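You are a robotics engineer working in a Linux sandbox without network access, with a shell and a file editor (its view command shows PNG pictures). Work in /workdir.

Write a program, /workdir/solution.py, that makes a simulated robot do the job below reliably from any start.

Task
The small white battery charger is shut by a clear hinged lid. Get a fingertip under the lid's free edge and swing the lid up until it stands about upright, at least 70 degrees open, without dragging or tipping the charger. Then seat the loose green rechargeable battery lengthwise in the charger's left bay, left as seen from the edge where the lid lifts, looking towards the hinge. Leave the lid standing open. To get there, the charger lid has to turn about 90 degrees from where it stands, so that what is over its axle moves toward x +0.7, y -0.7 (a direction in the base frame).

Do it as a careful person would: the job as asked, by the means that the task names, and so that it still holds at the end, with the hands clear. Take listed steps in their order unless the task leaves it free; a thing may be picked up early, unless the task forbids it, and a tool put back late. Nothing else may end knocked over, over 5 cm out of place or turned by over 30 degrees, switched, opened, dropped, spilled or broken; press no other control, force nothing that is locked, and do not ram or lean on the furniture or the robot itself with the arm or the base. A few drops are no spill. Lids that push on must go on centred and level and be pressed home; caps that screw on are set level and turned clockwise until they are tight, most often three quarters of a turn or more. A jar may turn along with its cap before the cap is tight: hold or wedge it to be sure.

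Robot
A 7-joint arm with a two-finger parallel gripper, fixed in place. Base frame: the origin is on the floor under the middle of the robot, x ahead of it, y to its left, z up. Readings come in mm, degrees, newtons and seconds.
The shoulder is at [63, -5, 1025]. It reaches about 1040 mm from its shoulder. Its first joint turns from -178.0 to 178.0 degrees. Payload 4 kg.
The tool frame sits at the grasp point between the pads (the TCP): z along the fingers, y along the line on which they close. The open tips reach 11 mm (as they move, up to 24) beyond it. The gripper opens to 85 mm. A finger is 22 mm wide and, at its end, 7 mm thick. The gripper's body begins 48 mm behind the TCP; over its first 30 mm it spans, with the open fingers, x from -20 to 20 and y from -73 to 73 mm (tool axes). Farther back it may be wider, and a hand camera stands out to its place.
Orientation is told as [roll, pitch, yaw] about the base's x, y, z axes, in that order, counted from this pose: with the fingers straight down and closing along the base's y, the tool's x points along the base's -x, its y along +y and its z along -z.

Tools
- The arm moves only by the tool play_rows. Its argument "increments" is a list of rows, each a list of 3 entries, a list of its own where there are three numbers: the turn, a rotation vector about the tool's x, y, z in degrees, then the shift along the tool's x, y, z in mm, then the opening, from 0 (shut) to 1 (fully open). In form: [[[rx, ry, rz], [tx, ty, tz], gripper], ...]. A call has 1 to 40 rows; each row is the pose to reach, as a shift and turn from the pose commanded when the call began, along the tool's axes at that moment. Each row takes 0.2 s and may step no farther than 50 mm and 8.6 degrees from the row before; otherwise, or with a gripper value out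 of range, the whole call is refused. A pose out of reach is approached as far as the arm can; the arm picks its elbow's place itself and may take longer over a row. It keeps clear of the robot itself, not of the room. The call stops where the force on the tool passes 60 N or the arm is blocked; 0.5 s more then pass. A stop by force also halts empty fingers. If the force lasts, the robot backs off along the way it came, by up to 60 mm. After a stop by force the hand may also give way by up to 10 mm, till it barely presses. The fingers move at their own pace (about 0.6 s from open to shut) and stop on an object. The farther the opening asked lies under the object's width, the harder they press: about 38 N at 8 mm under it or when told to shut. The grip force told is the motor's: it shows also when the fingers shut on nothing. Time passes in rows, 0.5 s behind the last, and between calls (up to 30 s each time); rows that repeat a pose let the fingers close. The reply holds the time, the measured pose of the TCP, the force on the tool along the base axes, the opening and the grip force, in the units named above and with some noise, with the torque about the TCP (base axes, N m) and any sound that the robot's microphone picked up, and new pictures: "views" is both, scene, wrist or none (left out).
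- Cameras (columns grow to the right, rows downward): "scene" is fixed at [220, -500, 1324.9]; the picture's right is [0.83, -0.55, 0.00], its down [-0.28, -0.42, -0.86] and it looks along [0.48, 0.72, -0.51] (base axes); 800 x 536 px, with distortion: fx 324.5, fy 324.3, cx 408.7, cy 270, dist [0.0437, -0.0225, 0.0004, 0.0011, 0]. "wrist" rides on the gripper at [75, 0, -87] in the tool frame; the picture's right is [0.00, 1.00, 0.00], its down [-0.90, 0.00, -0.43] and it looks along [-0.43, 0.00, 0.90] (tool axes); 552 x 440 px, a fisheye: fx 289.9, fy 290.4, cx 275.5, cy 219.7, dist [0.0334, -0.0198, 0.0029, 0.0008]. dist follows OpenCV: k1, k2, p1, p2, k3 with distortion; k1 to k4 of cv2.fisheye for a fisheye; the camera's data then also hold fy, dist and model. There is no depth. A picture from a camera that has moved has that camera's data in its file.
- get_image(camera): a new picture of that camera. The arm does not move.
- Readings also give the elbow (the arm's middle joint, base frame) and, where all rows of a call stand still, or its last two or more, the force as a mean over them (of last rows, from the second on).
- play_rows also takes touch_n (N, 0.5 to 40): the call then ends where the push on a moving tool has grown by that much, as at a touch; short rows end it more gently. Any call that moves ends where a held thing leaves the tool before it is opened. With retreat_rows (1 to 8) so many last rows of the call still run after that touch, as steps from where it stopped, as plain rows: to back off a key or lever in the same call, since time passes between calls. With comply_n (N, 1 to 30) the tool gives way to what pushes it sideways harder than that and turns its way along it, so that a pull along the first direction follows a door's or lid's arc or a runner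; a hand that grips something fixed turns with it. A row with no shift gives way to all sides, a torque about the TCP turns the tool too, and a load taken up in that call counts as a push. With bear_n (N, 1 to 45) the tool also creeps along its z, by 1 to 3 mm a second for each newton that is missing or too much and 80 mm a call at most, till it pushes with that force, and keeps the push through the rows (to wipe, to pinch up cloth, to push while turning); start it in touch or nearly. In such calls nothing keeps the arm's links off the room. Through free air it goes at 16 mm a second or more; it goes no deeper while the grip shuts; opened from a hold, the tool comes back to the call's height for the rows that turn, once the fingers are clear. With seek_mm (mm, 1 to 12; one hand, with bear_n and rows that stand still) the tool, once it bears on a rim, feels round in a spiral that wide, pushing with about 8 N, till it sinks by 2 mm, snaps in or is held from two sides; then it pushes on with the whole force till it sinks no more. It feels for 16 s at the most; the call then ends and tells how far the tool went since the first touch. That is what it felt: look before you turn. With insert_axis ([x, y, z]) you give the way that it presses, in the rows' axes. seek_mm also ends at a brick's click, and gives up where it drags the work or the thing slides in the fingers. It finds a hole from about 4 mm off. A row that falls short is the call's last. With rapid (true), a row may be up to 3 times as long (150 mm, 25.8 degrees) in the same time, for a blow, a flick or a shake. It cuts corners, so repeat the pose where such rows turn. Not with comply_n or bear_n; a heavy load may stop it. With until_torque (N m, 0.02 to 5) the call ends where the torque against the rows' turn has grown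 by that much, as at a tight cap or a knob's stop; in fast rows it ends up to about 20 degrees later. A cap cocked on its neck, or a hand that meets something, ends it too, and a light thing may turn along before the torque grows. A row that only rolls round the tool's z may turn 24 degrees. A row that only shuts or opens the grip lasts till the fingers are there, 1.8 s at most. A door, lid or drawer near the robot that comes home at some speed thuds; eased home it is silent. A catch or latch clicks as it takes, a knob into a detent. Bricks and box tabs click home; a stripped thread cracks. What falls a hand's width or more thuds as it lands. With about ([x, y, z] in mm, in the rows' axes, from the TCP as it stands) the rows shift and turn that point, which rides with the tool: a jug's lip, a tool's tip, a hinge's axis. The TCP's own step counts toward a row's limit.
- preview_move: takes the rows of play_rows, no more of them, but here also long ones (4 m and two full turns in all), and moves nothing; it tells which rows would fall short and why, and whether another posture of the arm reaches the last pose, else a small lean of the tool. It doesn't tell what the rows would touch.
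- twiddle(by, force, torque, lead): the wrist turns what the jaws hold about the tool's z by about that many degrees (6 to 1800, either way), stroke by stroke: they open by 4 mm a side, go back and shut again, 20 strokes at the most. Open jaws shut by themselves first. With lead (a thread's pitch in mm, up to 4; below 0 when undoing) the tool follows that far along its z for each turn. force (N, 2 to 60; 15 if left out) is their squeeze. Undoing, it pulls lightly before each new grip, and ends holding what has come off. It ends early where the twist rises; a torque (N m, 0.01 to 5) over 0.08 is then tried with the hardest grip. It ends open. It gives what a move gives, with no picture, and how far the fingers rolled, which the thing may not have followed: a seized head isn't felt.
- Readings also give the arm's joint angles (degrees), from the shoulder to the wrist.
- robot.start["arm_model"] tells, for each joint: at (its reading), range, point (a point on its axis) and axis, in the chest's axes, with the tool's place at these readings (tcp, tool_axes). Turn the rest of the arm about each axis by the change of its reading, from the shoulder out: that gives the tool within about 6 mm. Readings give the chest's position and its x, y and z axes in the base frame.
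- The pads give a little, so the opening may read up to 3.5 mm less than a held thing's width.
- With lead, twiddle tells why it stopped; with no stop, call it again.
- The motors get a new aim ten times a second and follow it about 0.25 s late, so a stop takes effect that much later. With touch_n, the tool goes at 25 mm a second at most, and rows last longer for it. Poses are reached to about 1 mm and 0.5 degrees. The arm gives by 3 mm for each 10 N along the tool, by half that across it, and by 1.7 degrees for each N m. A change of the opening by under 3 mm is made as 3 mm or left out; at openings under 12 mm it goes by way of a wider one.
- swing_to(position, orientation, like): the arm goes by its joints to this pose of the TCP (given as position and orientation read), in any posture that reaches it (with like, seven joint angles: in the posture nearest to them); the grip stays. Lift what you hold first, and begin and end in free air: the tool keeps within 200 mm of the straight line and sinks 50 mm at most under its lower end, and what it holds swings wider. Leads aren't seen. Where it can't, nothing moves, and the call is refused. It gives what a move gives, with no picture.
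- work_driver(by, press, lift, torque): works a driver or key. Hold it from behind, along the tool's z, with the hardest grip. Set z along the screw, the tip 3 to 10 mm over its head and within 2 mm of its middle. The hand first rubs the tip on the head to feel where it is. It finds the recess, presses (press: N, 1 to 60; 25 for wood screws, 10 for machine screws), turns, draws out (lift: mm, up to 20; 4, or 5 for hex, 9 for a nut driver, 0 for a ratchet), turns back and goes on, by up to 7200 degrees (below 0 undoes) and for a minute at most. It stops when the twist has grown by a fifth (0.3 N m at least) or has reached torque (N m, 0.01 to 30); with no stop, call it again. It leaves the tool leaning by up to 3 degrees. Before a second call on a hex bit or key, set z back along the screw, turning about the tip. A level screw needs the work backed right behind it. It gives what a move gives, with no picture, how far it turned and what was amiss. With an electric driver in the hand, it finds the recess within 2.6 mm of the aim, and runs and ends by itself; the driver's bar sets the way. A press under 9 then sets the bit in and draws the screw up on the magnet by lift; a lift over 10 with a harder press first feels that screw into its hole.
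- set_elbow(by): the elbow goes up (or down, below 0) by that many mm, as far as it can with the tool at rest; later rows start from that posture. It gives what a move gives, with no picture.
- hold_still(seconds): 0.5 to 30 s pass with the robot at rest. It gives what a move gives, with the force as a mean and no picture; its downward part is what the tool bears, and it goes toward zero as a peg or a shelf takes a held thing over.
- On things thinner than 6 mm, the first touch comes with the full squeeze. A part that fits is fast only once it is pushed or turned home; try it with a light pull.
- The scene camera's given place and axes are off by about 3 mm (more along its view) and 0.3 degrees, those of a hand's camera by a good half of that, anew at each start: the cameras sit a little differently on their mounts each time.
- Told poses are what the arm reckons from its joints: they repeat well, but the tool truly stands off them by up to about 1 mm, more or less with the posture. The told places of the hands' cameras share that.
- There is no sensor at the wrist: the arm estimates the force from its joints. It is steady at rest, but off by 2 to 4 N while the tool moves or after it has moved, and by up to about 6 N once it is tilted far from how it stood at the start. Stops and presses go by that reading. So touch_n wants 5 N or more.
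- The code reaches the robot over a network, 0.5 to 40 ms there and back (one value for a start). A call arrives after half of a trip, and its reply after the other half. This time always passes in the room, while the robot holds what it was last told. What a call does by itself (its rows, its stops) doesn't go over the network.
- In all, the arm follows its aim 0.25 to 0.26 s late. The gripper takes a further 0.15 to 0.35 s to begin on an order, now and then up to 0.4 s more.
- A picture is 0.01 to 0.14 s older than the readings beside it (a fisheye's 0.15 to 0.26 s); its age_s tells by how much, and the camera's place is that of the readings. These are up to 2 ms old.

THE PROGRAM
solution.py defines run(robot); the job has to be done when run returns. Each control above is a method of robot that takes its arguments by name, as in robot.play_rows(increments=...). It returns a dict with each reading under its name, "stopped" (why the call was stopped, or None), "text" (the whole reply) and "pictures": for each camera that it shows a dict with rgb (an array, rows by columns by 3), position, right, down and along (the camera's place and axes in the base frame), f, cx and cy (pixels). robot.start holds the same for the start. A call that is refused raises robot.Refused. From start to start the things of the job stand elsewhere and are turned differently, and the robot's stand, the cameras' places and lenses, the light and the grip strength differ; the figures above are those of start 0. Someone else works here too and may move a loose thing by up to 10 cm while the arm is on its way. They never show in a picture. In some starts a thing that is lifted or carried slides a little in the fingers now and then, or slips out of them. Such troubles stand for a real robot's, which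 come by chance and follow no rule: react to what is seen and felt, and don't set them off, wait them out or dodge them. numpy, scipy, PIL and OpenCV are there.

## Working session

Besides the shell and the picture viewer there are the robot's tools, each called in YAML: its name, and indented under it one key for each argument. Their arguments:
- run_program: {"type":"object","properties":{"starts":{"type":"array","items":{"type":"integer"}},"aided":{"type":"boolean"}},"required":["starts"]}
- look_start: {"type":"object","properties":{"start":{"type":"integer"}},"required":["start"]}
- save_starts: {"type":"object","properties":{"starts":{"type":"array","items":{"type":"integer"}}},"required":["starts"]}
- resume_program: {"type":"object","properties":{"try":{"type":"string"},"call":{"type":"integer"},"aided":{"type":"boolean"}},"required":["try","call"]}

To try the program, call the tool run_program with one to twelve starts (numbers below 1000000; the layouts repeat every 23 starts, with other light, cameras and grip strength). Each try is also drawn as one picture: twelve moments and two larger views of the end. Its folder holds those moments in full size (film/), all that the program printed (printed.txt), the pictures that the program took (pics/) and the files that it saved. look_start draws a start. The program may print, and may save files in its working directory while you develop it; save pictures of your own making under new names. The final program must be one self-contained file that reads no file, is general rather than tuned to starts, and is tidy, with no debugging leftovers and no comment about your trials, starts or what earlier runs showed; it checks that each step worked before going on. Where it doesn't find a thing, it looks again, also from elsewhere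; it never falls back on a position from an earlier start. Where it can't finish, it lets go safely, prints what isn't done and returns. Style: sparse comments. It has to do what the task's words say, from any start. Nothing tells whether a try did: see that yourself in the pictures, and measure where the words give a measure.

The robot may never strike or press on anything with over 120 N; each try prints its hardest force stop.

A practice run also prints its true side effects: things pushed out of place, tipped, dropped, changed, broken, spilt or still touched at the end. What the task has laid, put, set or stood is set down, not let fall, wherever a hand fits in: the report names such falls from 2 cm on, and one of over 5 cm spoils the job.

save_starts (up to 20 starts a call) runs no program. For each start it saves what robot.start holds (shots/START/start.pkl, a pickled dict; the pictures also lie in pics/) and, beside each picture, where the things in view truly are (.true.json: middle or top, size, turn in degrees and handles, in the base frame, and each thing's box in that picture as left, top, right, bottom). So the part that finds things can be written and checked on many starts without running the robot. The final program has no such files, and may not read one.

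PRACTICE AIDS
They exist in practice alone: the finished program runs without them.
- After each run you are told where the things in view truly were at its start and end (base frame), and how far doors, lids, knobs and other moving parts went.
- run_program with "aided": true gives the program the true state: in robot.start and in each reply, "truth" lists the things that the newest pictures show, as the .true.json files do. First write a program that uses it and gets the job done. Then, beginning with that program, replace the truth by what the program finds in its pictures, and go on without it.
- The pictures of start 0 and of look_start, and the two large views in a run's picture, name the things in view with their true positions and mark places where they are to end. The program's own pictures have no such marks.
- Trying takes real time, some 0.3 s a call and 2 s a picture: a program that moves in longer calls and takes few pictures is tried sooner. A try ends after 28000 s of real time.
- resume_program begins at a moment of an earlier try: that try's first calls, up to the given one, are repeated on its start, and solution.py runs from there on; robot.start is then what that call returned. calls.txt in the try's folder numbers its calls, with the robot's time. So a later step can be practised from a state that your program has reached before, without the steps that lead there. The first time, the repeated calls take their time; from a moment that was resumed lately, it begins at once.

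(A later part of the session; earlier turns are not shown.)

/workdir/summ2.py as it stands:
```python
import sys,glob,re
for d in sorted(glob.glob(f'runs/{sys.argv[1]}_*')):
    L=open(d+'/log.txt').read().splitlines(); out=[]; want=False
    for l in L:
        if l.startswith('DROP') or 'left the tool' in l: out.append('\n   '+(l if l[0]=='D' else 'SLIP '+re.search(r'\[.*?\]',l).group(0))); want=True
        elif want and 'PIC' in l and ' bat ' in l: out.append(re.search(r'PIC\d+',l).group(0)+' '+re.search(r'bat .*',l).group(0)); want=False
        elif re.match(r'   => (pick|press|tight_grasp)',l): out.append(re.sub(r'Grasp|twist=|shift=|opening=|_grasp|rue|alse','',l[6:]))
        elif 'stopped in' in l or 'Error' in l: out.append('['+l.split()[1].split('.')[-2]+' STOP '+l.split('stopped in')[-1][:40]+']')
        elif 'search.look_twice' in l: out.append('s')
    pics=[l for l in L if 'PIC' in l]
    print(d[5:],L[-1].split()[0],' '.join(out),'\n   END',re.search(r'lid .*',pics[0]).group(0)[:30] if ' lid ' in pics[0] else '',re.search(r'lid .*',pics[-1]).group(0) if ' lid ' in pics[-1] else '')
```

run_program:
  starts: [212,213,214,215,216,217]
  aided: true

```text
start 212: the program ran to its end; ended at 385 s after 208 calls; force stops 0; side effects: none; picture: runs/013_start212/film.png
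truly, at the start (base frame, mm): charger lid middle [685.0, -127.0, 772.0], turned to -0.0 degrees (shut 0.0, open 105.0); rechargeable battery middle [701.0, 4.0, 747.0], turned -105.0 degrees; first charger bay top [699.0, -114.0, 754.0], turned -135.0 degrees; long socket rail switch middle [606.0, -238.0, 784.0], turned to 12.0 degrees (shut -12.0, open 12.0); charger plug middle [659.0, -291.0, 791.0], turned -135.0 degrees; charger cord middle [694.0, -245.0, 793.0]; fan plug middle [724.0, -356.0, 791.0], turned -135.0 degrees; fan cord middle [774.0, -357.0, 811.0]; battery charger middle [682.0, -124.0, 754.0], turned -135.0 degrees
truly, at the end (base frame, mm): charger lid middle [715.0, -156.0, 808.0], turned to 96.4 degrees (shut 0.0, open 105.0); rechargeable battery middle [699.0, -115.0, 761.0], turned -45.0 degrees; first charger bay top [699.0, -115.0, 754.0], turned -135.0 degrees; battery charger middle [683.0, -124.0, 754.0], turned -135.0 degrees; charger cord middle [694.0, -245.0, 793.0]; soldering iron middle [841.0, -190.0, 776.0], turned -45.0 degrees; long socket rail switch middle [606.0, -238.0, 784.0], turned to 12.0 degrees (shut -12.0, open 12.0); charger plug middle [659.0, -291.0, 791.0], turned -135.0 degrees; iron cord middle [854.0, -112.0, 748.0]; alkaline battery middle [814.0, 29.0, 751.0], turned -45.0 degrees; iron rest middle [843.0, -192.0, 761.0], turned -135.0 degrees; alkaline battery middle [837.0, 44.0, 751.0], turned -45.0 degrees; fan rotor middle [831.0, -310.0, 820.0], turned to -0.0 degrees (shut 0.0, open 360.0); fan switch middle [798.0, -283.0, 755.0], turned to -12.0 degrees (shut -12.0, open 12.0); fume fan middle [832.0, -314.0, 805.0], turned -170.0 degrees; blue battery tray middle [852.0, 67.0, 751.0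], turned -135.0 degrees
truly, parts that move: charger lid turns from 0 (shut) to 105 (open) degrees: -0 at the start, -0 to 96.4 on the way, 96.4 at the end; long socket rail switch turns from -12 (shut) to 12 (open) degrees: 12 at the start, 12 to 12 on the way, 12 at the end; fan switch turns from -12 (shut) to 12 (open) degrees: -12 at the start, -12 to -12 on the way, -12 at the end; fan rotor turns from 0 (shut) to 360 (open) degrees: -0 at the start, -0 to -0 on the way, -0 at the end; test wheel turns from 0 (shut) to 360 (open) degrees: -0 at the start, -0 to -0 on the way, -0 at the end; sprung charger contact slides from 0 (shut) to 3 (open) mm: -0 at the start, -0 to 1.2 on the way, -0 at the end; tester plunger slides from 0 (shut) to 8 (open) mm: -0 at the start, -0 to -0 on the way, -0 at the end
Done: the battery is seated and the lid stands 96 degrees open.

start 213: the program ran to its end; ended at 340 s after 174 calls; force stops 0; side effects: none; picture: runs/013_start213/film.png
truly, at the start (base frame, mm): charger lid middle [685.0, -127.0, 772.0], turned to -0.0 degrees (shut 0.0, open 105.0); rechargeable battery middle [564.0, 59.0, 747.0], turned 28.0 degrees; first charger bay top [699.0, -114.0, 754.0], turned -135.0 degrees; battery charger middle [682.0, -124.0, 754.0], turned -135.0 degrees; alkaline battery middle [814.0, 29.0, 751.0], turned -45.0 degrees
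truly, at the end (base frame, mm): charger lid middle [715.0, -156.0, 808.0], turned to 96.4 degrees (shut 0.0, open 105.0); rechargeable battery middle [699.0, -115.0, 761.0], turned -45.0 degrees; first charger bay top [699.0, -115.0, 754.0], turned -135.0 degrees; battery charger middle [683.0, -124.0, 754.0], turned -135.0 degrees; charger cord middle [694.0, -245.0, 793.0]; soldering iron middle [841.0, -190.0, 776.0], turned -45.0 degrees; long socket rail switch middle [606.0, -238.0, 784.0], turned to 12.0 degrees (shut -12.0, open 12.0); charger plug middle [659.0, -291.0, 791.0], turned -135.0 degrees; iron cord middle [854.0, -112.0, 748.0]; alkaline battery middle [814.0, 29.0, 751.0], turned -45.0 degrees; iron rest middle [843.0, -192.0, 761.0], turned -135.0 degrees; alkaline battery middle [837.0, 44.0, 751.0], turned -45.0 degrees; fan rotor middle [831.0, -310.0, 820.0], turned to -0.0 degrees (shut 0.0, open 360.0); fan switch middle [798.0, -283.0, 755.0], turned to -12.0 degrees (shut -12.0, open 12.0); fume fan middle [832.0, -314.0, 805.0], turned -170.0 degrees; blue battery tray middle [852.0, 67.0, 751.0], turned -135.0 degrees
truly, parts that move: charger lid turns from 0 (shut) to 105 (open) degrees: -0 at the start, -0 to 96.4 on the way, 96.4 at the end; long socket rail switch turns from -12 (shut) to 12 (open) degrees: 12 at the start, 12 to 12 on the way, 12 at the end; fan switch turns from -12 (shut) to 12 (open) degrees: -12 at the start, -12 to -12 on the way, -12 at the end; fan rotor turns from 0 (shut) to 360 (open) degrees: -0 at the start, -0 to -0 on the way, -0 at the end; test wheel turns from 0 (shut) to 360 (open) degrees: -0 at the start, -0 to -0 on the way, -0 at the end; sprung charger contact slides from 0 (shut) to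 3 (open) mm: -0 at the start, -0 to 1.2 on the way, -0 at the end
Done: the battery is seated and the lid stands 96 degrees open.

start 214: the program ran to its end; ended at 340 s after 182 calls; force stops 0; side effects: none; picture: runs/013_start214/film.png
truly, at the start (base frame, mm): charger lid middle [685.0, -127.0, 772.0], turned to -0.0 degrees (shut 0.0, open 105.0); rechargeable battery middle [583.0, 57.0, 747.0], turned 64.0 degrees; first charger bay top [699.0, -114.0, 754.0], turned -135.0 degrees
truly, at the end (base frame, mm): charger lid middle [714.0, -156.0, 808.0], turned to 96.2 degrees (shut 0.0, open 105.0); rechargeable battery middle [698.0, -115.0, 761.0], turned -45.0 degrees; first charger bay top [699.0, -114.0, 754.0], turned -135.0 degrees; battery charger middle [682.0, -124.0, 754.0], turned -135.0 degrees; charger cord middle [694.0, -245.0, 793.0]; soldering iron middle [841.0, -190.0, 776.0], turned -45.0 degrees; long socket rail switch middle [606.0, -238.0, 784.0], turned to 12.0 degrees (shut -12.0, open 12.0); charger plug middle [659.0, -291.0, 791.0], turned -135.0 degrees; iron cord middle [854.0, -112.0, 748.0]; alkaline battery middle [814.0, 29.0, 751.0], turned -45.0 degrees; iron rest middle [843.0, -192.0, 761.0], turned -135.0 degrees; alkaline battery middle [837.0, 44.0, 751.0], turned -45.0 degrees; fan rotor middle [831.0, -310.0, 820.0], turned to -0.0 degrees (shut 0.0, open 360.0); fan switch middle [798.0, -283.0, 755.0], turned to -12.0 degrees (shut -12.0, open 12.0); fume fan middle [832.0, -314.0, 805.0], turned -170.0 degrees; blue battery tray middle [852.0, 67.0, 751.0], turned -135.0 degrees
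truly, parts that move: charger lid turns from 0 (shut) to 105 (open) degrees: -0 at the start, -0 to 96.2 on the way, 96.2 at the end; long socket rail switch turns from -12 (shut) to 12 (open) degrees: 12 at the start, 12 to 12 on the way, 12 at the end; fan switch turns from -12 (shut) to 12 (open) degrees: -12 at the start, -12 to -12 on the way, -12 at the end; fan rotor turns from 0 (shut) to 360 (open) degrees: -0 at the start, -0 to -0 on the way, -0 at the end; test wheel turns from 0 (shut) to 360 (open) degrees: -0 at the start, -0 to -0 on the way, -0 at the end; sprung charger contact slides from 0 (shut) to 3 (open) mm: -0 at the start, -0 to 1.2 on the way, -0 at the end
Done: the battery is seated and the lid stands 96 degrees open.

start 215: the program ran to its end; ended at 261 s after 157 calls; force stops 0; side effects: none; picture: runs/013_start215/film.png
truly, at the start (base frame, mm): charger lid middle [650.0, -162.0, 772.0], turned to -0.0 degrees (shut 0.0, open 105.0); rechargeable battery middle [512.0, 50.0, 747.0], turned -111.0 degrees; first charger bay top [663.0, -150.0, 754.0], turned -135.0 degrees
truly, at the end (base frame, mm): charger lid middle [679.0, -191.0, 808.0], turned to 95.5 degrees (shut 0.0, open 105.0); rechargeable battery middle [611.0, -98.0, 765.0], turned 162.0 degrees; first charger bay top [664.0, -150.0, 754.0], turned -135.0 degrees; blue battery tray middle [817.0, 32.0, 751.0], turned -135.0 degrees; alkaline battery middle [802.0, 9.0, 751.0], turned -45.0 degrees; alkaline battery middle [779.0, -6.0, 751.0], turned -45.0 degrees; battery tester middle [962.0, 149.0, 753.0], turned -135.0 degrees; sponge middle [884.0, 389.0, 756.0]; tester plunger middle [992.0, 179.0, 759.0], slid to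 -0.0 (shut 0.0, open 8.0); test wheel middle [975.0, -22.0, 790.0], turned to -0.0 degrees (shut 0.0, open 360.0); empty tape core middle [1011.0, 255.0, 749.0], turned -135.0 degrees; practice board middle [898.0, -106.0, 744.0], turned -127.0 degrees; iron cord middle [819.0, -147.0, 748.0]; battery charger middle [647.0, -159.0, 754.0], turned -135.0 degrees; motor test rig middle [1008.0, -17.0, 770.0], turned -135.0 degrees
truly, parts that move: charger lid turns from 0 (shut) to 105 (open) degrees: -0 at the start, -0 to 95.5 on the way, 95.5 at the end; long socket rail switch turns from -12 (shut) to 12 (open) degrees: 12 at the start, 12 to 12 on the way, 12 at the end; test wheel turns from 0 (shut) to 360 (open) degrees: -0 at the start, -0 to -0 on the way, -0 at the end; fan switch turns from -12 (shut) to 12 (open) degrees: -12 at the start, -12 to -12 on the way, -12 at the end; fan rotor turns from 0 (shut) to 360 (open) degrees: -0 at the start, -0 to -0 on the way, -0 at the end; sprung charger contact slides from 0 (shut) to 3 (open) mm: -0 at the start, -0 to -0 on the way, -0 at the end; tester plunger slides from 0 (shut) to 8 (open) mm: -0 at the start, -0 to -0 on the way, -0 at the end
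Stopped: the battery was not found. Not done: seat the battery in the left bay.

start 216: the program ran to its end; ended at 375 s after 198 calls; force stops 0; side effects: none; picture: runs/013_start216/film.png
truly, at the start (base frame, mm): charger lid middle [721.0, -91.0, 772.0], turned to -0.0 degrees (shut 0.0, open 105.0); rechargeable battery middle [699.0, 21.0, 747.0], turned -126.0 degrees; first charger bay top [734.0, -79.0, 754.0], turned -135.0 degrees
truly, at the end (base frame, mm): charger lid middle [750.0, -121.0, 808.0], turned to 96.3 degrees (shut 0.0, open 105.0); rechargeable battery middle [735.0, -80.0, 761.0], turned -45.0 degrees; first charger bay top [735.0, -80.0, 754.0], turned -135.0 degrees; battery charger middle [718.0, -89.0, 754.0], turned -135.0 degrees; charger cord middle [729.0, -210.0, 793.0]; soldering iron middle [877.0, -155.0, 776.0], turned -45.0 degrees; long socket rail switch middle [641.0, -203.0, 784.0], turned to 12.0 degrees (shut -12.0, open 12.0); charger plug middle [694.0, -256.0, 791.0], turned -135.0 degrees; iron cord middle [890.0, -77.0, 748.0]; alkaline battery middle [849.0, 64.0, 751.0], turned -45.0 degrees; iron rest middle [878.0, -157.0, 761.0], turned -135.0 degrees; alkaline battery middle [873.0, 79.0, 751.0], turned -45.0 degrees; fan rotor middle [867.0, -275.0, 820.0], turned to -0.0 degrees (shut 0.0, open 360.0); fan switch middle [833.0, -248.0, 755.0], turned to -12.0 degrees (shut -12.0, open 12.0); fume fan middle [867.0, -278.0, 805.0], turned -170.0 degrees; blue battery tray middle [887.0, 103.0, 751.0], turned -135.0 degrees
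truly, parts that move: charger lid turns from 0 (shut) to 105 (open) degrees: -0 at the start, -0 to 96.3 on the way, 96.3 at the end; long socket rail switch turns from -12 (shut) to 12 (open) degrees: 12 at the start, 12 to 12 on the way, 12 at the end; fan rotor turns from 0 (shut) to 360 (open) degrees: -0 at the start, -0 to -0 on the way, -0 at the end; fan switch turns from -12 (shut) to 12 (open) degrees: -12 at the start, -12 to -12 on the way, -12 at the end; sprung charger contact slides from 0 (shut) to 3 (open) mm: -0 at the start, -0 to 1.2 on the way, -0 at the end; test wheel turns from 0 (shut) to 360 (open) degrees: -0 at the start, -0 to -0 on the way, -0 at the end
Done: the battery is seated and the lid stands 96 degrees open.

start 217: the program ran to its end; ended at 357 s after 182 calls; force stops 0; side effects: none; picture: runs/013_start217/film.png
truly, at the start (base frame, mm): charger lid middle [721.0, -91.0, 772.0], turned to -0.0 degrees (shut 0.0, open 105.0); rechargeable battery middle [681.0, 94.0, 747.0], turned 37.0 degrees; first charger bay top [734.0, -79.0, 754.0], turned -135.0 degrees; long socket rail switch middle [641.0, -203.0, 784.0], turned to 12.0 degrees (shut -12.0, open 12.0); charger plug middle [694.0, -256.0, 791.0], turned -135.0 degrees; charger cord middle [729.0, -210.0, 793.0]; fan plug middle [759.0, -321.0, 791.0], turned -135.0 degrees; fan cord middle [809.0, -321.0, 811.0]; battery charger middle [718.0, -88.0, 754.0], turned -135.0 degrees
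truly, at the end (base frame, mm): charger lid middle [752.0, -122.0, 808.0], turned to 94.5 degrees (shut 0.0, open 105.0); rechargeable battery middle [736.0, -82.0, 761.0], turned -46.0 degrees; first charger bay top [737.0, -81.0, 754.0], turned -136.0 degrees; battery charger middle [721.0, -90.0, 754.0], turned -136.0 degrees; charger cord middle [730.0, -211.0, 793.0]; soldering iron middle [877.0, -155.0, 776.0], turned -45.0 degrees; long socket rail switch middle [641.0, -203.0, 784.0], turned to 12.0 degrees (shut -12.0, open 12.0); charger plug middle [694.0, -256.0, 791.0], turned -135.0 degrees; iron cord middle [890.0, -76.0, 748.0]; alkaline battery middle [849.0, 65.0, 751.0], turned -45.0 degrees; iron rest middle [878.0, -156.0, 761.0], turned -135.0 degrees; alkaline battery middle [873.0, 79.0, 751.0], turned -45.0 degrees; fan rotor middle [867.0, -275.0, 820.0], turned to -0.0 degrees (shut 0.0, open 360.0); fan switch middle [833.0, -248.0, 755.0], turned to -12.0 degrees (shut -12.0, open 12.0); fume fan middle [867.0, -278.0, 805.0], turned -170.0 degrees; blue battery tray middle [887.0, 103.0, 751.0], turned -135.0 degrees
truly, parts that move: charger lid turns from 0 (shut) to 105 (open) degrees: -0 at the start, -0 to 94.5 on the way, 94.5 at the end; long socket rail switch turns from -12 (shut) to 12 (open) degrees: 12 at the start, 12 to 12 on the way, 12 at the end; fan switch turns from -12 (shut) to 12 (open) degrees: -12 at the start, -12 to -12 on the way, -12 at the end; fan rotor turns from 0 (shut) to 360 (open) degrees: -0 at the start, -0 to -0 on the way, -0 at the end; sprung charger contact slides from 0 (shut) to 3 (open) mm: -0 at the start, -0 to 1.2 on the way, -0 at the end; test wheel turns from 0 (shut) to 360 (open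) degrees: -0 at the start, -0 to -0 on the way, -0 at the end
Done: the battery is seated and the lid stands 94 degrees open.
```

```bash
cd /workdir; python summ2.py 013
```

```text
013_start212 385 s s s s pick F pick T 
   DROP at -46 PIC21 bat [-96.2 -12.7   7. ] yaw -76.0 tilt 36 pick T 
   DROP at -18 [put_aside STOP  row 12: the force on the tool changed b] PIC28 bat [-118.1   17.7    7. ] yaw -44.0 tilt 46 pick T 
   DROP at -55 PIC35 bat [-68.6  27.6  18. ] yaw -64.0 tilt 31 tight (0, 0) pick T [put_aside STOP  row 11: the force on the tool changed b] pick T press T 
   END lid -0.0 piv [711.0, -153.0] b lid 96.4 piv [712.0, -153.0] bat [ 4.9 17.7 21. ] yaw -45.0 tilt 1
013_start213 340 s s s s pick T 
   DROP at -16 [put_aside STOP  row 14: the force on the tool changed b] PIC18 bat [-125.2   19.1    7. ] yaw -46.0 tilt 0 pick T 
   DROP at -52 PIC25 bat [-106.1  -18.4    7. ] yaw -73.0 tilt 65 pick T 
   DROP at -46 PIC32 bat [-77.8  28.3   7. ] yaw -74.0 tilt 22 pick T press T 
   END lid -0.0 piv [711.0, -153.0] b lid 96.4 piv [712.0, -153.0] bat [ 4.9 17.7 21. ] yaw -45.0 tilt 21
013_start214 340 s s s s pick T 
   DROP at -21 [put_aside STOP  row 10: the force on the tool changed b] PIC18 bat [-120.2   18.4    7. ] yaw -46.0 tilt 44 pick T 
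   DROP at -17 [put_aside STOP  row 12: the force on the tool changed b] PIC25 bat [-120.9   17.7    7. ] yaw -44.0 tilt 45 pick T 
   DROP at -13 [put_aside STOP  row 13: the force on the tool changed b] PIC32 bat [-125.2   17.7    7. ] yaw -45.0 tilt 45 pick T press T 
   END lid -0.0 piv [711.0, -153.0] b lid 96.2 piv [711.0, -153.0] bat [ 4.9 17.7 21. ] yaw -45.0 tilt 44
013_start215 => s s s s pick F pick T 
   DROP at -49 PIC21 bat [-68.6  17.7  25. ] yaw 162.0 tilt 90 s s s s s s s s s s s s s s s s s s s s s s s s s s s s s s s s 
   END lid -0.0 piv [676.0, -188.0] b lid 95.5 piv [676.0, -188.0] bat [-68.6  17.7  25. ] yaw 162.0 tilt 90
013_start216 375 s s s s pick T 
   DROP at -52 PIC18 bat [-63.7 -18.4   7. ] yaw 35.0 tilt 100 tight (90, -7) pick T pick T 
   DROP at -40 PIC30 bat [-116.7   67.2    7. ] yaw -6.0 tilt 131 pick F pick T 
   DROP at -49 PIC40 bat [-88.4  19.1   7. ] yaw -42.0 tilt 148 pick T press T 
   END lid -0.0 piv [747.0, -117.0] b lid 96.3 piv [747.0, -118.0] bat [ 5.6 18.4 21. ] yaw -45.0 tilt 142
013_start217 357 s s s s pick T 
   SLIP [-125.4   59.5   55.9] PIC18 bat [-128.    64.3    7. ] yaw 160.0 tilt 1 pick T 
   SLIP [-95.4  24.4  56.9] PIC25 bat [-96.2  29.7   7. ] yaw -81.0 tilt 16 pick T 
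   DROP at -40 
   SLIP [-39.7  20.4  58. ] PIC32 bat [-45.3  28.3  29. ] yaw -39.0 tilt 45 tight (0, 0) pick T pick T press T 
   END lid -0.0 piv [747.0, -117.0] b lid 94.5 piv [749.0, -120.0] bat [ 4.9 17.7 21. ] yaw -46.0 tilt 44
```

```bash
cd /workdir && wc core.py && cat core.py
```

```text
  688  3410 30670 core.py
"""Swing the charger's lid open and seat the green battery in its left bay (mm, degrees, N)."""
import itertools
from collections import namedtuple

import cv2
import numpy as np
from scipy.ndimage import map_coordinates
from scipy.optimize import least_squares, minimize
from scipy.spatial.transform import Rotation

UP = np.array([0.0, 0.0, 1.0])
FINGERS_DOWN = np.diag([-1.0, 1.0, -1.0])
HINGEWARD = -45.0  # heading in which the task says that the lid swings

# The charger's frame: origin on the bench under its middle, x towards the hinge, y to the left.
TAB = np.array([-29.4, 0.0, 32.7])
TAB_SIZE = np.array([10.4, 31.5, 5.0])
HINGE = np.array([41.0, 0.0, 31.0])
BAY = np.array([5.0, 18.0, 21.0])  # middle of a seated battery
DECK = 22.0
BODY = np.array([[-47, -44, -50], [47, 44, DECK]])
RAISED_LID = np.array([[36, -44, -50], [56, 44, 108]])
CLEAR = 125.0  # a TCP at this height keeps the open fingers over the raised lid
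CARRY = 57.0  # and at this one a held battery over the deck

RADIUS = 7.0
SLEEVE, SLEEVE_RADIUS = 47.2, 6.6  # the part of the battery that shows green

# The tool's frame.
HOOK = np.array([0.0, -42.6, 11.0])  # inner edge of one open fingertip
SHUT_TIP = 24.3
BITE = 5.0  # how far the fingertips reach past the battery's axis
STROKE = 85.0

Grasp = namedtuple("Grasp", "twist shift opening")  # twist against the battery, shift along the tool's x
PLAIN_GRASPS = [Grasp(0, 0, 34), Grasp(180, 0, 34)]
TIGHT_GRASPS = [Grasp(twist, shift, 62 if twist % 180 else 22) for twist in (0, 180, 90, 270) for shift in (0, -7, 7)]

LOOKOUTS = [(620, 0), (500, 170), (640, -170), (700, 170), (420, -80), (380, 330), (480, -330)]
LOOKOUT_HEIGHT = 1000.0


class Failure(Exception):
    pass


def unit(a):
    return a / np.linalg.norm(a, axis=-1, keepdims=True)


def wrap(angle):
    return (angle + 180) % 360 - 180


def nearest(heading, to):
    """The heading of an undirected line, taken within 90 degrees of another."""
    return to + wrap(2 * (heading - to)) / 2


def turn(axes, angles):
    return Rotation.from_euler(axes, angles, degrees=True).as_matrix()


def downward(yaw):
    return turn("z", yaw) @ FINGERS_DOWN


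def grid(*ranges):
    return np.stack(np.meshgrid(*ranges, indexing="ij"), -1)


class Frame:
    def __init__(self, origin, yaw, pitch=0.0):
        self.origin, self.yaw, self.pitch = np.array(origin, float), yaw, pitch
        self.axes = turn("ZY", [yaw, pitch])

    def at(self, points):
        return self.origin + np.asarray(points, float) @ self.axes.T

    def local(self, points):
        return (points - self.origin) @ self.axes


class View:
    """A picture of the wrist camera, taken from the point eye."""

    def __init__(self, picture, axes, eye):
        self.axes, self.eye = axes, eye
        self.matrix = np.array([[picture["f"], 0, picture["cx"]], [0, picture["fy"], picture["cy"]], [0, 0, 1]])
        self.dist = np.array(picture["dist"], float)
        self.picture = picture
        self.rgb = picture["rgb"].astype(np.float32)
        self.grey = self.rgb.mean(2)
        self.blobs = [Blob(self, outline) for outline in self.green_outlines()]

    def pixels(self, points):
        seen = ((points - self.eye) @ self.axes.T).reshape(-1, 1, 3)
        uv = cv2.fisheye.projectPoints(seen, np.zeros(3), np.zeros(3), self.matrix, self.dist)[0]
        return uv.reshape(points.shape[:-1] + (2,))

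    def rays(self, uv):
        xy = cv2.fisheye.undistortPoints(uv.reshape(-1, 1, 2), self.matrix, self.dist)[:, 0]
        return unit(xy @ self.axes[:2] + self.axes[2])

    def sample(self, points):
        uv = self.pixels(points)
        return map_coordinates(self.grey, [uv[..., 1], uv[..., 0]], order=1, mode="nearest")

    def green_outlines(self):
        rgb = cv2.GaussianBlur(self.rgb, (0, 0), 0.6)
        lit = rgb[self.grey >= np.median(self.grey)][::7] + 1
        r, g, b = np.moveaxis(rgb / np.median(lit / lit.mean(1, keepdims=True), axis=0), 2, 0)
        green = (g - np.maximum(r, b)) / (g + 25)
        mask = cv2.morphologyEx((green > 0.17).astype(np.uint8), cv2.MORPH_CLOSE, np.ones((5, 5)))
        count, labels, stats, _ = cv2.connectedComponentsWithStats(mask)
        for label in range(1, count):
            x, y, w, h, area = stats[label]
            if area < 40:
                continue
            x, y = max(x - 3, 0), max(y - 3, 0)
            box = np.s_[y:y + h + 6, x:x + w + 6]
            own = labels[box] == label
            level = np.percentile(green[box][own], 70)
            if level > 0.19:
                patch = green[box] * cv2.dilate(own.astype(np.uint8), np.ones((3, 3)))
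                fine = cv2.resize(patch, None, fx=4, fy=4, interpolation=cv2.INTER_CUBIC)
                hull = cv2.convexHull(cv2.findNonZero((fine > 0.45 * level).astype(np.uint8)))
                yield (hull[:, 0] - 1.5) / 4 + [x, y]


class Blob:
    """A green patch, kept as the extent of its outline in a fan of directions."""

    def __init__(self, view, outline):
        self.eye, self.rays = view.eye, view.rays(outline)
        self.ray = view.rays((outline.min(0) + outline.max(0)) / 2)[0]
        side = unit(np.cross(view.axes[1], self.ray))
        angles = np.linspace(0, 2 * np.pi, 48, endpoint=False)
        fan = np.outer(side, np.cos(angles)) + np.outer(np.cross(self.ray, side), np.sin(angles))
        self.fan = fan * view.matrix[0, 0]
        self.extent = self.reach(self.rays)

    def reach(self, rays):
        return (rays / (rays @ self.ray)[:, None] @ self.fan).max(0)

    def misfit(self, points):
        return self.extent - self.reach(points - self.eye)

    def distance(self, point):
        return np.linalg.norm(np.cross(point - self.eye, self.ray))

    def footprint(self, height):
        """Length and heading of the patch on a level plane."""
        flat = self.rays[:, :2] * (height - self.eye[2]) / self.rays[:, 2:]
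        _, (a, b), heading = cv2.minAreaRect(flat.astype(np.float32))
        return max(a, b), heading + 90 * (b > a)


def tab_shape(frame, eye=None):
    corners = grid(*[[-1, 1]] * 3).reshape(-1, 1, 3)
    return frame.at((corners * (TAB_SIZE / 2 - 0.7 * (1 - np.eye(3)))).reshape(-1, 3))


def battery_shape(frame, eye):
    """The part of the sleeve's two rims that faces the eye."""
    _, y, z = frame.local(eye)
    angles = np.arctan2(z, y) + np.linspace(-1, 1, 15) * np.arccos(RADIUS / max(np.hypot(y, z), RADIUS))
    rim = SLEEVE_RADIUS * np.column_stack([0 * angles, np.cos(angles), np.sin(angles)])
    return frame.at(np.vstack([rim + [SLEEVE / 2, 0, 0], rim - [SLEEVE / 2, 0, 0]]))


def fit(blobs, shape, guess, height_play=1e3, pitch_play=0.01):
    """The pose in which the shape matches the blobs, and the mean error in pixels."""
    play = np.array([1e3, 1e3, height_play, 1e3, pitch_play])

    def pose(q):
        return Frame(guess.origin + q[:3], guess.yaw + q[3], guess.pitch + q[4])

    def errors(q):
        frame = pose(q)
        return np.concatenate([q / play] + [blob.misfit(shape(frame, blob.eye)) for blob in blobs])

    result = least_squares(errors, np.zeros(5), loss="soft_l1", f_scale=0.5, max_nfev=60)
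    return pose(result.x), np.abs(result.fun[5:]).mean()


def refit(views, shape, guess, within, **play):
    """Fit the shape to the blobs that lie near the guess; None if they do not match it."""
    blobs = [min(view.blobs, key=lambda blob: blob.distance(guess.origin), default=None) for view in views]
    if any(blob is None or blob.distance(guess.origin) > within for blob in blobs):
        return None
    frame, error = fit(blobs, shape, guess, **play)
    return frame if error < 1.5 else None


def stereo(views, shape, length, across=0.0, pitch=0.0, heights=(0, np.inf), **play):
    """Find a shape of that length anywhere in two views; across is its yaw against its long side."""
    best, least = None, 2.0
    for a, b in itertools.product(views[0].blobs, views[1].blobs):
        depth = np.linalg.lstsq(np.column_stack([a.ray, -b.ray]), b.eye - a.eye, rcond=None)[0][0]
        point = a.eye + depth * a.ray
        if not 60 < depth < 600 or b.distance(point) > 5 or a.ray[2] > -0.3:
            continue
        size, heading = a.footprint(point[2])
        if not 0.7 * length < size < 1.4 * length or not heights[0] < point[2] < heights[1]:
            continue
        yaw = nearest(heading + across, HINGEWARD)
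        frame, error = fit([a, b], shape, Frame(point, yaw, pitch), **play)
        error *= max(1, depth / 200)
        if error < least:
            best, least = frame, error
    return best


def on_lid(point, angle):
    return HINGE + turn("y", angle) @ point


def charger_of(tab):
    level = Frame(tab.origin, tab.yaw)
    return Frame(level.at(-on_lid(TAB - HINGE, tab.pitch)), tab.yaw)


def tab_of(charger, angle=0.0):
    return Frame(charger.at(on_lid(TAB - HINGE, angle)), charger.yaw, angle)


def lid_angle(view, charger):
    """The lid's opening, told by where its tab is seen; None if the tab is not on its arc."""
    angles = np.arange(-2, 112, 0.5)
    shapes = [tab_shape(tab_of(charger, angle)) for angle in angles]
    errors = np.array([[np.abs(blob.misfit(shape)).mean() for shape in shapes] for blob in view.blobs])
    if errors.size == 0 or errors.min() > 5:
        return None
    return angles[errors.min(0).argmin()]


LABEL = grid(np.arange(-45, -35.9, 0.5), np.arange(-39, 39.1, 0.5), [DECK])[:, :, 0]


def lettering(view, points):
    """Fine dark detail on a grid of points, free of shading."""
    image = np.log(view.sample(points) + 20).astype(np.float32)
    return cv2.GaussianBlur(image, (0, 0), 0.8) - cv2.GaussianBlur(image, (0, 0), 4)


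def label_strength(view, charger):
    return np.median(np.abs(np.diff(lettering(view, charger.at(LABEL)), axis=1)).max(0))


def register(view, charger, label):
    """Match the label on the charger's deck; gives the charger's pose, or None."""
    wide = grid(np.arange(-60, -20.9, 0.5), np.arange(-54, 54.1, 0.5), [DECK])[:, :, 0]
    found = []
    for twist in np.arange(-12, 12.1, 2):
        image = lettering(view, Frame(charger.origin, charger.yaw + twist).at(wide))
        _, score, _, (column, row) = cv2.minMaxLoc(cv2.matchTemplate(image, label, cv2.TM_CCOEFF_NORMED))
        found.append((score, *(wide[row, column] - LABEL[0, 0])[:2], twist))

    def pose(q):
        return Frame(Frame(charger.origin, charger.yaw + q[2]).at([q[0], q[1], 0]), charger.yaw + q[2])

    def mismatch(q):
        return -np.corrcoef(lettering(view, pose(q).at(LABEL)).ravel(), label.ravel())[0, 1]

    start = np.array(max(found)[1:])
    simplex = start + np.vstack([np.zeros(3), 0.5 * np.eye(3)])
    result = minimize(mismatch, start, method="Nelder-Mead", options={"initial_simplex": simplex, "xatol": 0.02})
    return pose(result.x) if -result.fun > 0.55 else None


def nub_contrast(view, battery):
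    """Contrast on the end face nearer the camera: the minus end is plain, the plus end is not."""
    end = np.sign(battery.local(view.eye)[0]) * (SLEEVE / 2 + 1)
    face = grid([end], np.linspace(-4, 4, 17), np.linspace(-3, 2, 11))
    grey = view.sample(battery.at(face))
    return grey.std() / (grey.mean() + 20)


def hand_outline(opening):
    """Points on the undersides of the fingertips, fingers, knuckles and camera, in the tool's frame."""
    half = opening / 2
    faces = [(-11, 11, half, half + 7, SHUT_TIP), (-11, 11, half, half + 13, SHUT_TIP - 8),
             (-20, 20, 0, half + 31, -48), (20, 100, 0, 25, -68)]
    points = np.vstack([grid(np.linspace(x0, x1, 8), np.linspace(y0, y1, 8), [z]).reshape(-1, 3)
                        for x0, x1, y0, y1, z in faces])
    return np.vstack([points, points * [1, -1, 1]])


class Hand:
    def __init__(self, robot):
        self.robot, self.opening = robot, STROKE
        self.read(robot.start)
        picture = robot.start["pictures"]["wrist"]
        self.mount = self.camera_axes(picture) @ (picture["position"] - self.position)

    @staticmethod
    def camera_axes(picture):
        return np.array([picture["right"], picture["down"], picture["along"]], float)

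    def read(self, reply):
        self.reply, self.width = reply, reply["width"]
        self.position = np.array(reply["position"], float)
        self.rotation = turn("xyz", reply["orientation"]) @ FINGERS_DOWN
        self.yaw = np.degrees(np.arctan2(-self.rotation[0, 1], self.rotation[1, 1]))

    def follow(self, poses, step=40.0, **options):
        """Pass through (position, rotation) pairs; False if stopped or left short of the last."""
        rows, here, facing = [], self.position, self.rotation
        for there, rotation in poses:
            spin = Rotation.from_matrix(facing.T @ rotation)
            count = int(max(np.linalg.norm(there - here) / step, np.degrees(spin.magnitude()) / 7.5)) + 1
            for share in np.arange(1, count + 1) / count:
                rows.append((here + share * (there - here), facing @ (spin ** share).as_matrix()))
            here, facing = there, rotation
        rows += rows[-1:] * 3
        for first in range(0, len(rows), 40):
            increments = [[Rotation.from_matrix(self.rotation.T @ rotation).as_rotvec(degrees=True).tolist(),
                           ((there - self.position) @ self.rotation).tolist(), self.opening / STROKE]
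                          for there, rotation in rows[first:first + 40]]
            if max(np.linalg.norm(increments[0][0]) / 8.5, np.linalg.norm(increments[0][1]) / 49) > 1:
                return False
            self.read(self.robot.play_rows(increments=increments, views="none", **options))
            if self.reply["stopped"]:
                return False
        askew = np.degrees(Rotation.from_matrix(self.rotation.T @ facing).magnitude())
        return np.linalg.norm(self.position - here) < 4 and askew < 3

    def move(self, position, rotation=None, **options):
        return self.follow([(position, self.rotation if rotation is None else rotation)], **options)

    def rise(self, height):
        if self.position[2] < height:
            self.move(np.append(self.position[:2], height))

    def travel(self, position, yaw):
        """Go there with the fingers down, turning the way that keeps the last joint in its range."""
        def bearing(point):
            return np.degrees(np.arctan2(point[1], point[0] - 60))

        joint = self.reply["joint angles"][6]
        joint += wrap(180 + self.yaw - bearing(self.position) - joint)
        swing = wrap(180 + yaw - bearing(position)) - joint + bearing(position) - bearing(self.position)
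        shares = np.linspace(0, 1, int(abs(swing) / 60) + 2)[1:]
        return self.follow([(self.position + share * (position - self.position), downward(self.yaw + share * swing))
                            for share in shares])

    def wait(self, rows, views="none"):
        still = [[0, 0, 0], [0, 0, 0], self.opening / STROKE]
        self.read(self.robot.play_rows(increments=[still] * rows, views=views))
< truncated lines 353-376 >
...y the edges of the wide open pads; gives the views corrected."""
        edges = []
        for side in (-1, 1):
            edges += [((x, side * 42.7, 11), (0, 0, 1)) for x in np.linspace(-7, 7, 8)]
            for z in np.linspace(-20, 6, 10):
                edges += [((-11, side * 42.7, z), (-1, 0, 0)), ((11, side * 44.1, z), (1, 0, 0))]
        points, outward = np.moveaxis(np.array(edges, float), 1, 0)
        axes = views[-1].axes @ self.rotation
        view = View(views[-1].picture, axes, self.mount @ axes)
        uv = view.pixels(points)
        normals = unit(view.pixels(points + np.cross(outward, [0, 1, 0])) - uv)[:, ::-1] * [1, -1]
        normals *= np.sign(((view.pixels(points + outward) - uv) * normals).sum(1, keepdims=True))
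        effect = np.column_stack([((view.pixels(points - axis) - uv) * normals).sum(1) for axis in axes])

        steps = np.arange(-200, 201) / 10
        lines = uv[:, None] + steps[:, None] * normals[:, None]
        grey = cv2.GaussianBlur(np.mean([each.grey for each in views], 0), (0, 0), 0.8)
        slopes = np.gradient(map_coordinates(grey, [lines[..., 1], lines[..., 0]]), axis=1).clip(0)
        shifts = grid(*[np.linspace(-5, 5, 21)] * 3).reshape(-1, 3)
        columns = np.rint(200 + 10 * shifts @ effect.T).astype(int).clip(0, 400)
        shift = shifts[np.sqrt(slopes)[np.arange(len(points)), columns].sum(1).argmax()]
        seen = steps[(slopes * (np.abs(steps - (effect @ shift)[:, None]) < 2)).argmax(1)]
        shift = least_squares(lambda q: effect @ q - seen, shift, loss="soft_l1", f_scale=0.3).x
        self.mount = self.mount + shift
        return [View(each.picture, each.axes, each.eye + shift @ each.axes) for each in views]


class Job:
    def __init__(self, robot):
        self.hand = Hand(robot)
        self.charger = self.label = self.battery = None
        self.angle = 0.0
        self.todo = ["open the lid", "seat the battery in the left bay"]

    def height(self, above):
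        return self.charger.origin[2] + above

    def search(self, finder):
        """Look over the bench from one place after another until the finder gives a result."""
        for x, y in LOOKOUTS:
            self.hand.rise(LOOKOUT_HEIGHT - 60)
            self.hand.open_to(STROKE)
            found = finder(self.hand.look_twice(np.array([x, y, LOOKOUT_HEIGHT]), HINGEWARD, 80))
            if found:
                return found
        return None

    def look_down(self, point, apart=60):
        self.hand.rise(self.height(CLEAR) - 2)
        self.hand.open_to(STROKE)
        return self.hand.look_twice(np.append(point[:2], self.height(CLEAR)), self.charger.yaw, apart)

    def find_charger(self):
        """Find the charger by the lid's tab; its label tells the front, and is kept for tracking it."""
        for _ in range(3):
            tab = self.search(lambda views: stereo(views, tab_shape, TAB_SIZE[1], across=90, pitch=self.angle))
            if tab is None:
                break
            for facing in (0, 180):
                self.charger = charger_of(Frame(tab.origin, tab.yaw + facing, self.angle))
                views = self.hand.calibrate(self.look_down(self.charger.at([-15, 0, 0]), 90 if self.angle < 6 else 60))
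                near = refit(views, tab_shape, tab_of(self.charger, self.angle), 25)
                if near is None:
                    break
                self.charger, mirrored = charger_of(near), charger_of(Frame(near.origin, near.yaw + 180, self.angle))
                if label_strength(views[1], self.charger) > label_strength(views[1], mirrored):
                    self.label = lettering(views[1], self.charger.at(LABEL))
                    return
        raise Failure("the charger was not found")

    def inspect(self):
        """Update the charger's pose and the lid's angle; gives the views."""
        for _ in range(3):
            views = self.look_down(self.charger.at([-15, 0, 0]))
            charger = register(views[1], self.charger, self.label) or register(views[0], self.charger, self.label)
            angles = [lid_angle(view, charger or self.charger) for view in views]
            seen = [angle for angle in angles if angle is not None]
            # With the label covered, a tab still in its place tells that nothing has moved.
            if seen and (charger or len(seen) == 2 and abs(np.mean(seen) - self.angle) < 2):
                self.charger, self.angle = charger or self.charger, np.mean(seen)
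                return views
            self.find_charger()
        raise Failure("the charger was lost from sight")

    def open_lid(self):
        for lower in (0.0, 0.8, -0.8, 0.0, 0.8):
            if self.angle > 80:
                return
            self.swing_lid(lower)
            self.inspect()
        if self.angle < 73:
            raise Failure(f"the lid stands only {self.angle:.0f} degrees open")

    def swing_lid(self, lower):
        """Hook one tip of the slanted, open hand under the tab and lead it round the hinge."""
        hand, charger, angle = self.hand, self.charger, self.angle
        upright = downward(charger.yaw - 90)
        slanted = charger.axes @ turn("y", -40) @ charger.axes.T @ upright

        def hook(points, **options):
            return hand.follow([(charger.at(point) - slanted @ HOOK, slanted) for point in points], **options)

        def arc(radius, angles):
            return [on_lid([-radius, 0, -4.4 - lower], each) for each in angles]

        def prise():
            nonlocal charger, angle
            views = []
            for point in ([-55, -35, 52], [-55, 12, 52], [-43, 0, 36]):
                if not hook([point], step=20):
                    return False
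                views.append(hand.look())
                tab = refit(views, tab_shape, tab_of(self.charger, angle), 6)
                if tab is None:
                    return False
            charger = charger_of(tab)
            if not (hook(arc(80, [1]), step=4) and hook(arc(79, [0]) + arc(73.5, range(0, 16, 2)), step=2)):
                return False
            angle = lid_angle(hand.look(), charger) or 0.0
            return angle >= 6

        hand.rise(self.height(CLEAR) - 2)
        hand.open_to(STROKE)
        hand.travel(charger.at([-50, 0, CLEAR + 10]), charger.yaw - 90)
        if hook([[-75, 0, CLEAR - 25]]) and (prise() if angle < 6 else hook(arc(95, [angle - 3]), step=15)):
            if hook(arc(73.5, [angle - 3]) + arc(68, [angle - 3]), step=3):
                hook(arc(68, np.linspace(angle, 100, 20)), step=8)
        tip = charger.local(hand.position + hand.rotation @ HOOK)
        hook([tip + [-12, 0, 0], tip + [-45, 0, 10]], step=10)
        hand.rise(self.height(CLEAR + 40))
        hand.move(hand.position, upright)

    def find_battery(self):
        """Measure the battery from close by where it was last seen, or else after a search."""
        def battery_in(views):
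            return stereo(views, battery_shape, SLEEVE, heights=(self.height(-10), self.height(50)), pitch_play=10)

        for _ in range(4):
            if self.battery:
                on_charger = np.abs(self.charger.local(self.battery.origin)[:2]).max() < 50
                self.battery = battery_in(self.inspect() if on_charger else self.look_down(self.battery.origin))
                if self.battery:
                    return
            self.battery = self.search(battery_in)
        raise Failure("the battery was not found")

    def grasp_pose(self, grasp):
        yaw = self.battery.yaw + grasp.twist
        tips = self.battery.origin[2] - BITE
        if self.battery.origin[2] > self.height(DECK):
            tips = max(tips, self.height(DECK + 0.7))
        return np.append(self.battery.origin[:2], tips + SHUT_TIP) + grasp.shift * downward(yaw)[:, 0], yaw

    def room(self, grasp):
        """The hand's clearance from the charger's body and from its lid."""
        position, yaw = self.grasp_pose(grasp)
        points = self.charger.local(position + hand_outline(grasp.opening) @ downward(yaw).T)
        return np.array([np.maximum(low - points, points - high).max(1).min() for low, high in (BODY, RAISED_LID)])

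    def hover(self, grasp, above):
        """Look at the battery from over a grasp; None if it is no longer there."""
        hand = self.hand
        position, yaw = self.grasp_pose(grasp)
        if abs(wrap(yaw - hand.yaw)) > 15 or np.linalg.norm((position - hand.position)[:2]) > 10:
            hand.rise(self.height(CLEAR))
            hand.travel(np.append(position[:2], self.height(CLEAR + 15)), yaw)
        hand.open_to(grasp.opening)
        if not hand.move(position + above * UP, downward(yaw)):
            return None
        view = hand.look()
        battery = refit([view], battery_shape, self.battery, 8, height_play=0.01)
        self.battery = battery or self.battery
        return view if battery else None

    def polar_grasp(self):
        """The plain grasp that has the battery's minus end towards the camera, and so to the spring."""
        contrasts = {}
        for grasp in PLAIN_GRASPS:
            view = self.hover(grasp, 35)
            if view is None:
                return None
            contrasts[grasp] = nub_contrast(view, self.battery)
        return min(contrasts, key=contrasts.get)

    def tight_grasp(self, misses):
        def merit(grasp):
            return self.room(grasp).clip(max=3).sum() - grasp.opening / 20 - abs(grasp.shift) / 10

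        ranked = sorted(TIGHT_GRASPS, key=merit, reverse=True)
        return ranked[misses * 2 % len(ranked)]

    def pick(self, grasp):
        hand = self.hand
        if grasp is None or self.hover(grasp, 20) is None:
            return False
        position, yaw = self.grasp_pose(grasp)
        hand.move(position, downward(yaw), step=4, touch_n=7)
        if hand.position[2] < position[2] + BITE:
            hand.open_to(0)
        if not hand.holding():
            hand.open_to(grasp.opening)
        return hand.holding()

    def carry(self, point):
        """Take the held battery, low over the bench, to a point of the charger's frame."""
        hand = self.hand
        for _ in range(3):
            hand.rise(self.height(point[2] - 2))
            arrived = hand.holding() and hand.travel(self.charger.at(point), self.charger.yaw)
            self.battery = Frame(hand.position, hand.yaw)
            if arrived or not hand.holding():
                break
        return arrived and hand.holding()

    def insert(self):
        """Lay the held battery into the bay, checking on the way how it sits in the fingers."""
        hand, spot = self.hand, np.array([-90, BAY[1], 0])
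        for over_bay in (False, True):
            if not self.carry(spot + CARRY * UP):
                return False
            view = hand.look()
            gripped = Frame(hand.position - (SHUT_TIP - BITE) * UP, hand.yaw)
            battery = refit([view], battery_shape, gripped, 15, height_play=0.3, pitch_play=1.5)
            if battery is None or abs(battery.pitch) > 10 or np.abs(gripped.local(battery.origin)).max() > 10:
                return False
            if over_bay:
                charger = register(view, self.charger, self.label)
                if charger is None:
                    return False
                self.charger = charger
            spot = (BAY + [0.5, 0, 0] - gripped.local(battery.origin)) * [1, 1, 0]
        hand.move(self.charger.at(spot + (CARRY - 3) * UP), downward(self.charger.yaw), step=3)
        hand.move(self.charger.at(spot + (DECK + 0.8 + SHUT_TIP) * UP), downward(self.charger.yaw), step=2, touch_n=8)
        self.release()
        return True

    def release(self):
        hand = self.hand
        hand.open_to(max(hand.width, 2 * RADIUS) + 9)
        hand.move(hand.position + 15 * UP, step=5)
        self.battery = Frame(hand.position, hand.yaw)

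    def put_aside(self):
        """Lay a held battery on the bench in front of the charger."""
        hand = self.hand
        if hand.holding():
            self.carry([-130, BAY[1], CARRY + 8])
        if hand.holding():
            hand.move(np.append(hand.position[:2], self.height(RADIUS + SHUT_TIP - BITE)), step=3, touch_n=6)
            self.release()

    def press(self, force):
        """Push the battery home with the shut fingertips; True if they then stand at its seated height."""
        hand, top = self.hand, BAY + (RADIUS + SHUT_TIP) * UP
        hand.open_to(0)
        hand.move(self.charger.at(top + 14 * UP), downward(self.charger.yaw), step=20)
        hand.move(self.charger.at(top - 0.7 * force * UP), downward(self.charger.yaw), step=1.5, touch_n=force)
        home = self.charger.local(hand.position)[2] < top[2] + 1.2
        hand.move(hand.position + 15 * UP, step=5)
        hand.open_to(2 * RADIUS)
        return home

    def load_battery(self):
        home, presses, misses = False, 0, 0
        for _ in range(16):
            self.open_lid()
            self.find_battery()
            place = self.charger.local(self.battery.origin)
            askew = abs(nearest(self.battery.yaw - self.charger.yaw, 0))
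            in_bay = (np.abs(place - BAY) < [6, 5, 9]).all() and askew < 10
            if in_bay and home and place[2] < BAY[2] + 3.5 and abs(self.battery.pitch) < 7:
                return
            if in_bay and presses < 3:
                home, presses = self.press(10 + 6 * presses), presses + 1
                continue
            home, presses = False, 0
            on_bench = place[2] < RADIUS + 4
            if on_bench:
                self.battery = Frame(np.append(self.battery.origin[:2], self.height(RADIUS)), self.battery.yaw)
            plain = on_bench and misses < 3 and all(self.room(grasp).min() > 5 for grasp in PLAIN_GRASPS)
            if not self.pick(self.polar_grasp() if plain else self.tight_grasp(misses)):
                misses += 1
                continue
            misses = 0
            if not (plain and self.insert()):
                self.put_aside()
                self.inspect()
        raise Failure("the battery would not go into the bay")

    def work(self):
        hand = self.hand
        hand.read(hand.robot.swing_to(position=[*LOOKOUTS[0], LOOKOUT_HEIGHT], orientation=[0, 0, HINGEWARD],
                                      like=[0, 35, 0, 65, 0, 80, 135]))
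        self.find_charger()
        self.open_lid()
        self.todo.pop(0)
        self.load_battery()
        self.todo = ["leave the lid standing open"]
        self.open_lid()

    def withdraw(self):
        if self.charger:
            self.put_aside()
            self.hand.rise(self.height(CLEAR + 80))


def run(robot):
    job = Job(robot)
    try:
        job.work()
    except (Failure, robot.Refused) as trouble:
        print(f"Stopped: {trouble}. Not done: {'; '.join(job.todo)}.")
    else:
        print(f"Done: the battery is seated and the lid stands {job.angle:.0f} degrees open.")
    job.withdraw()
```

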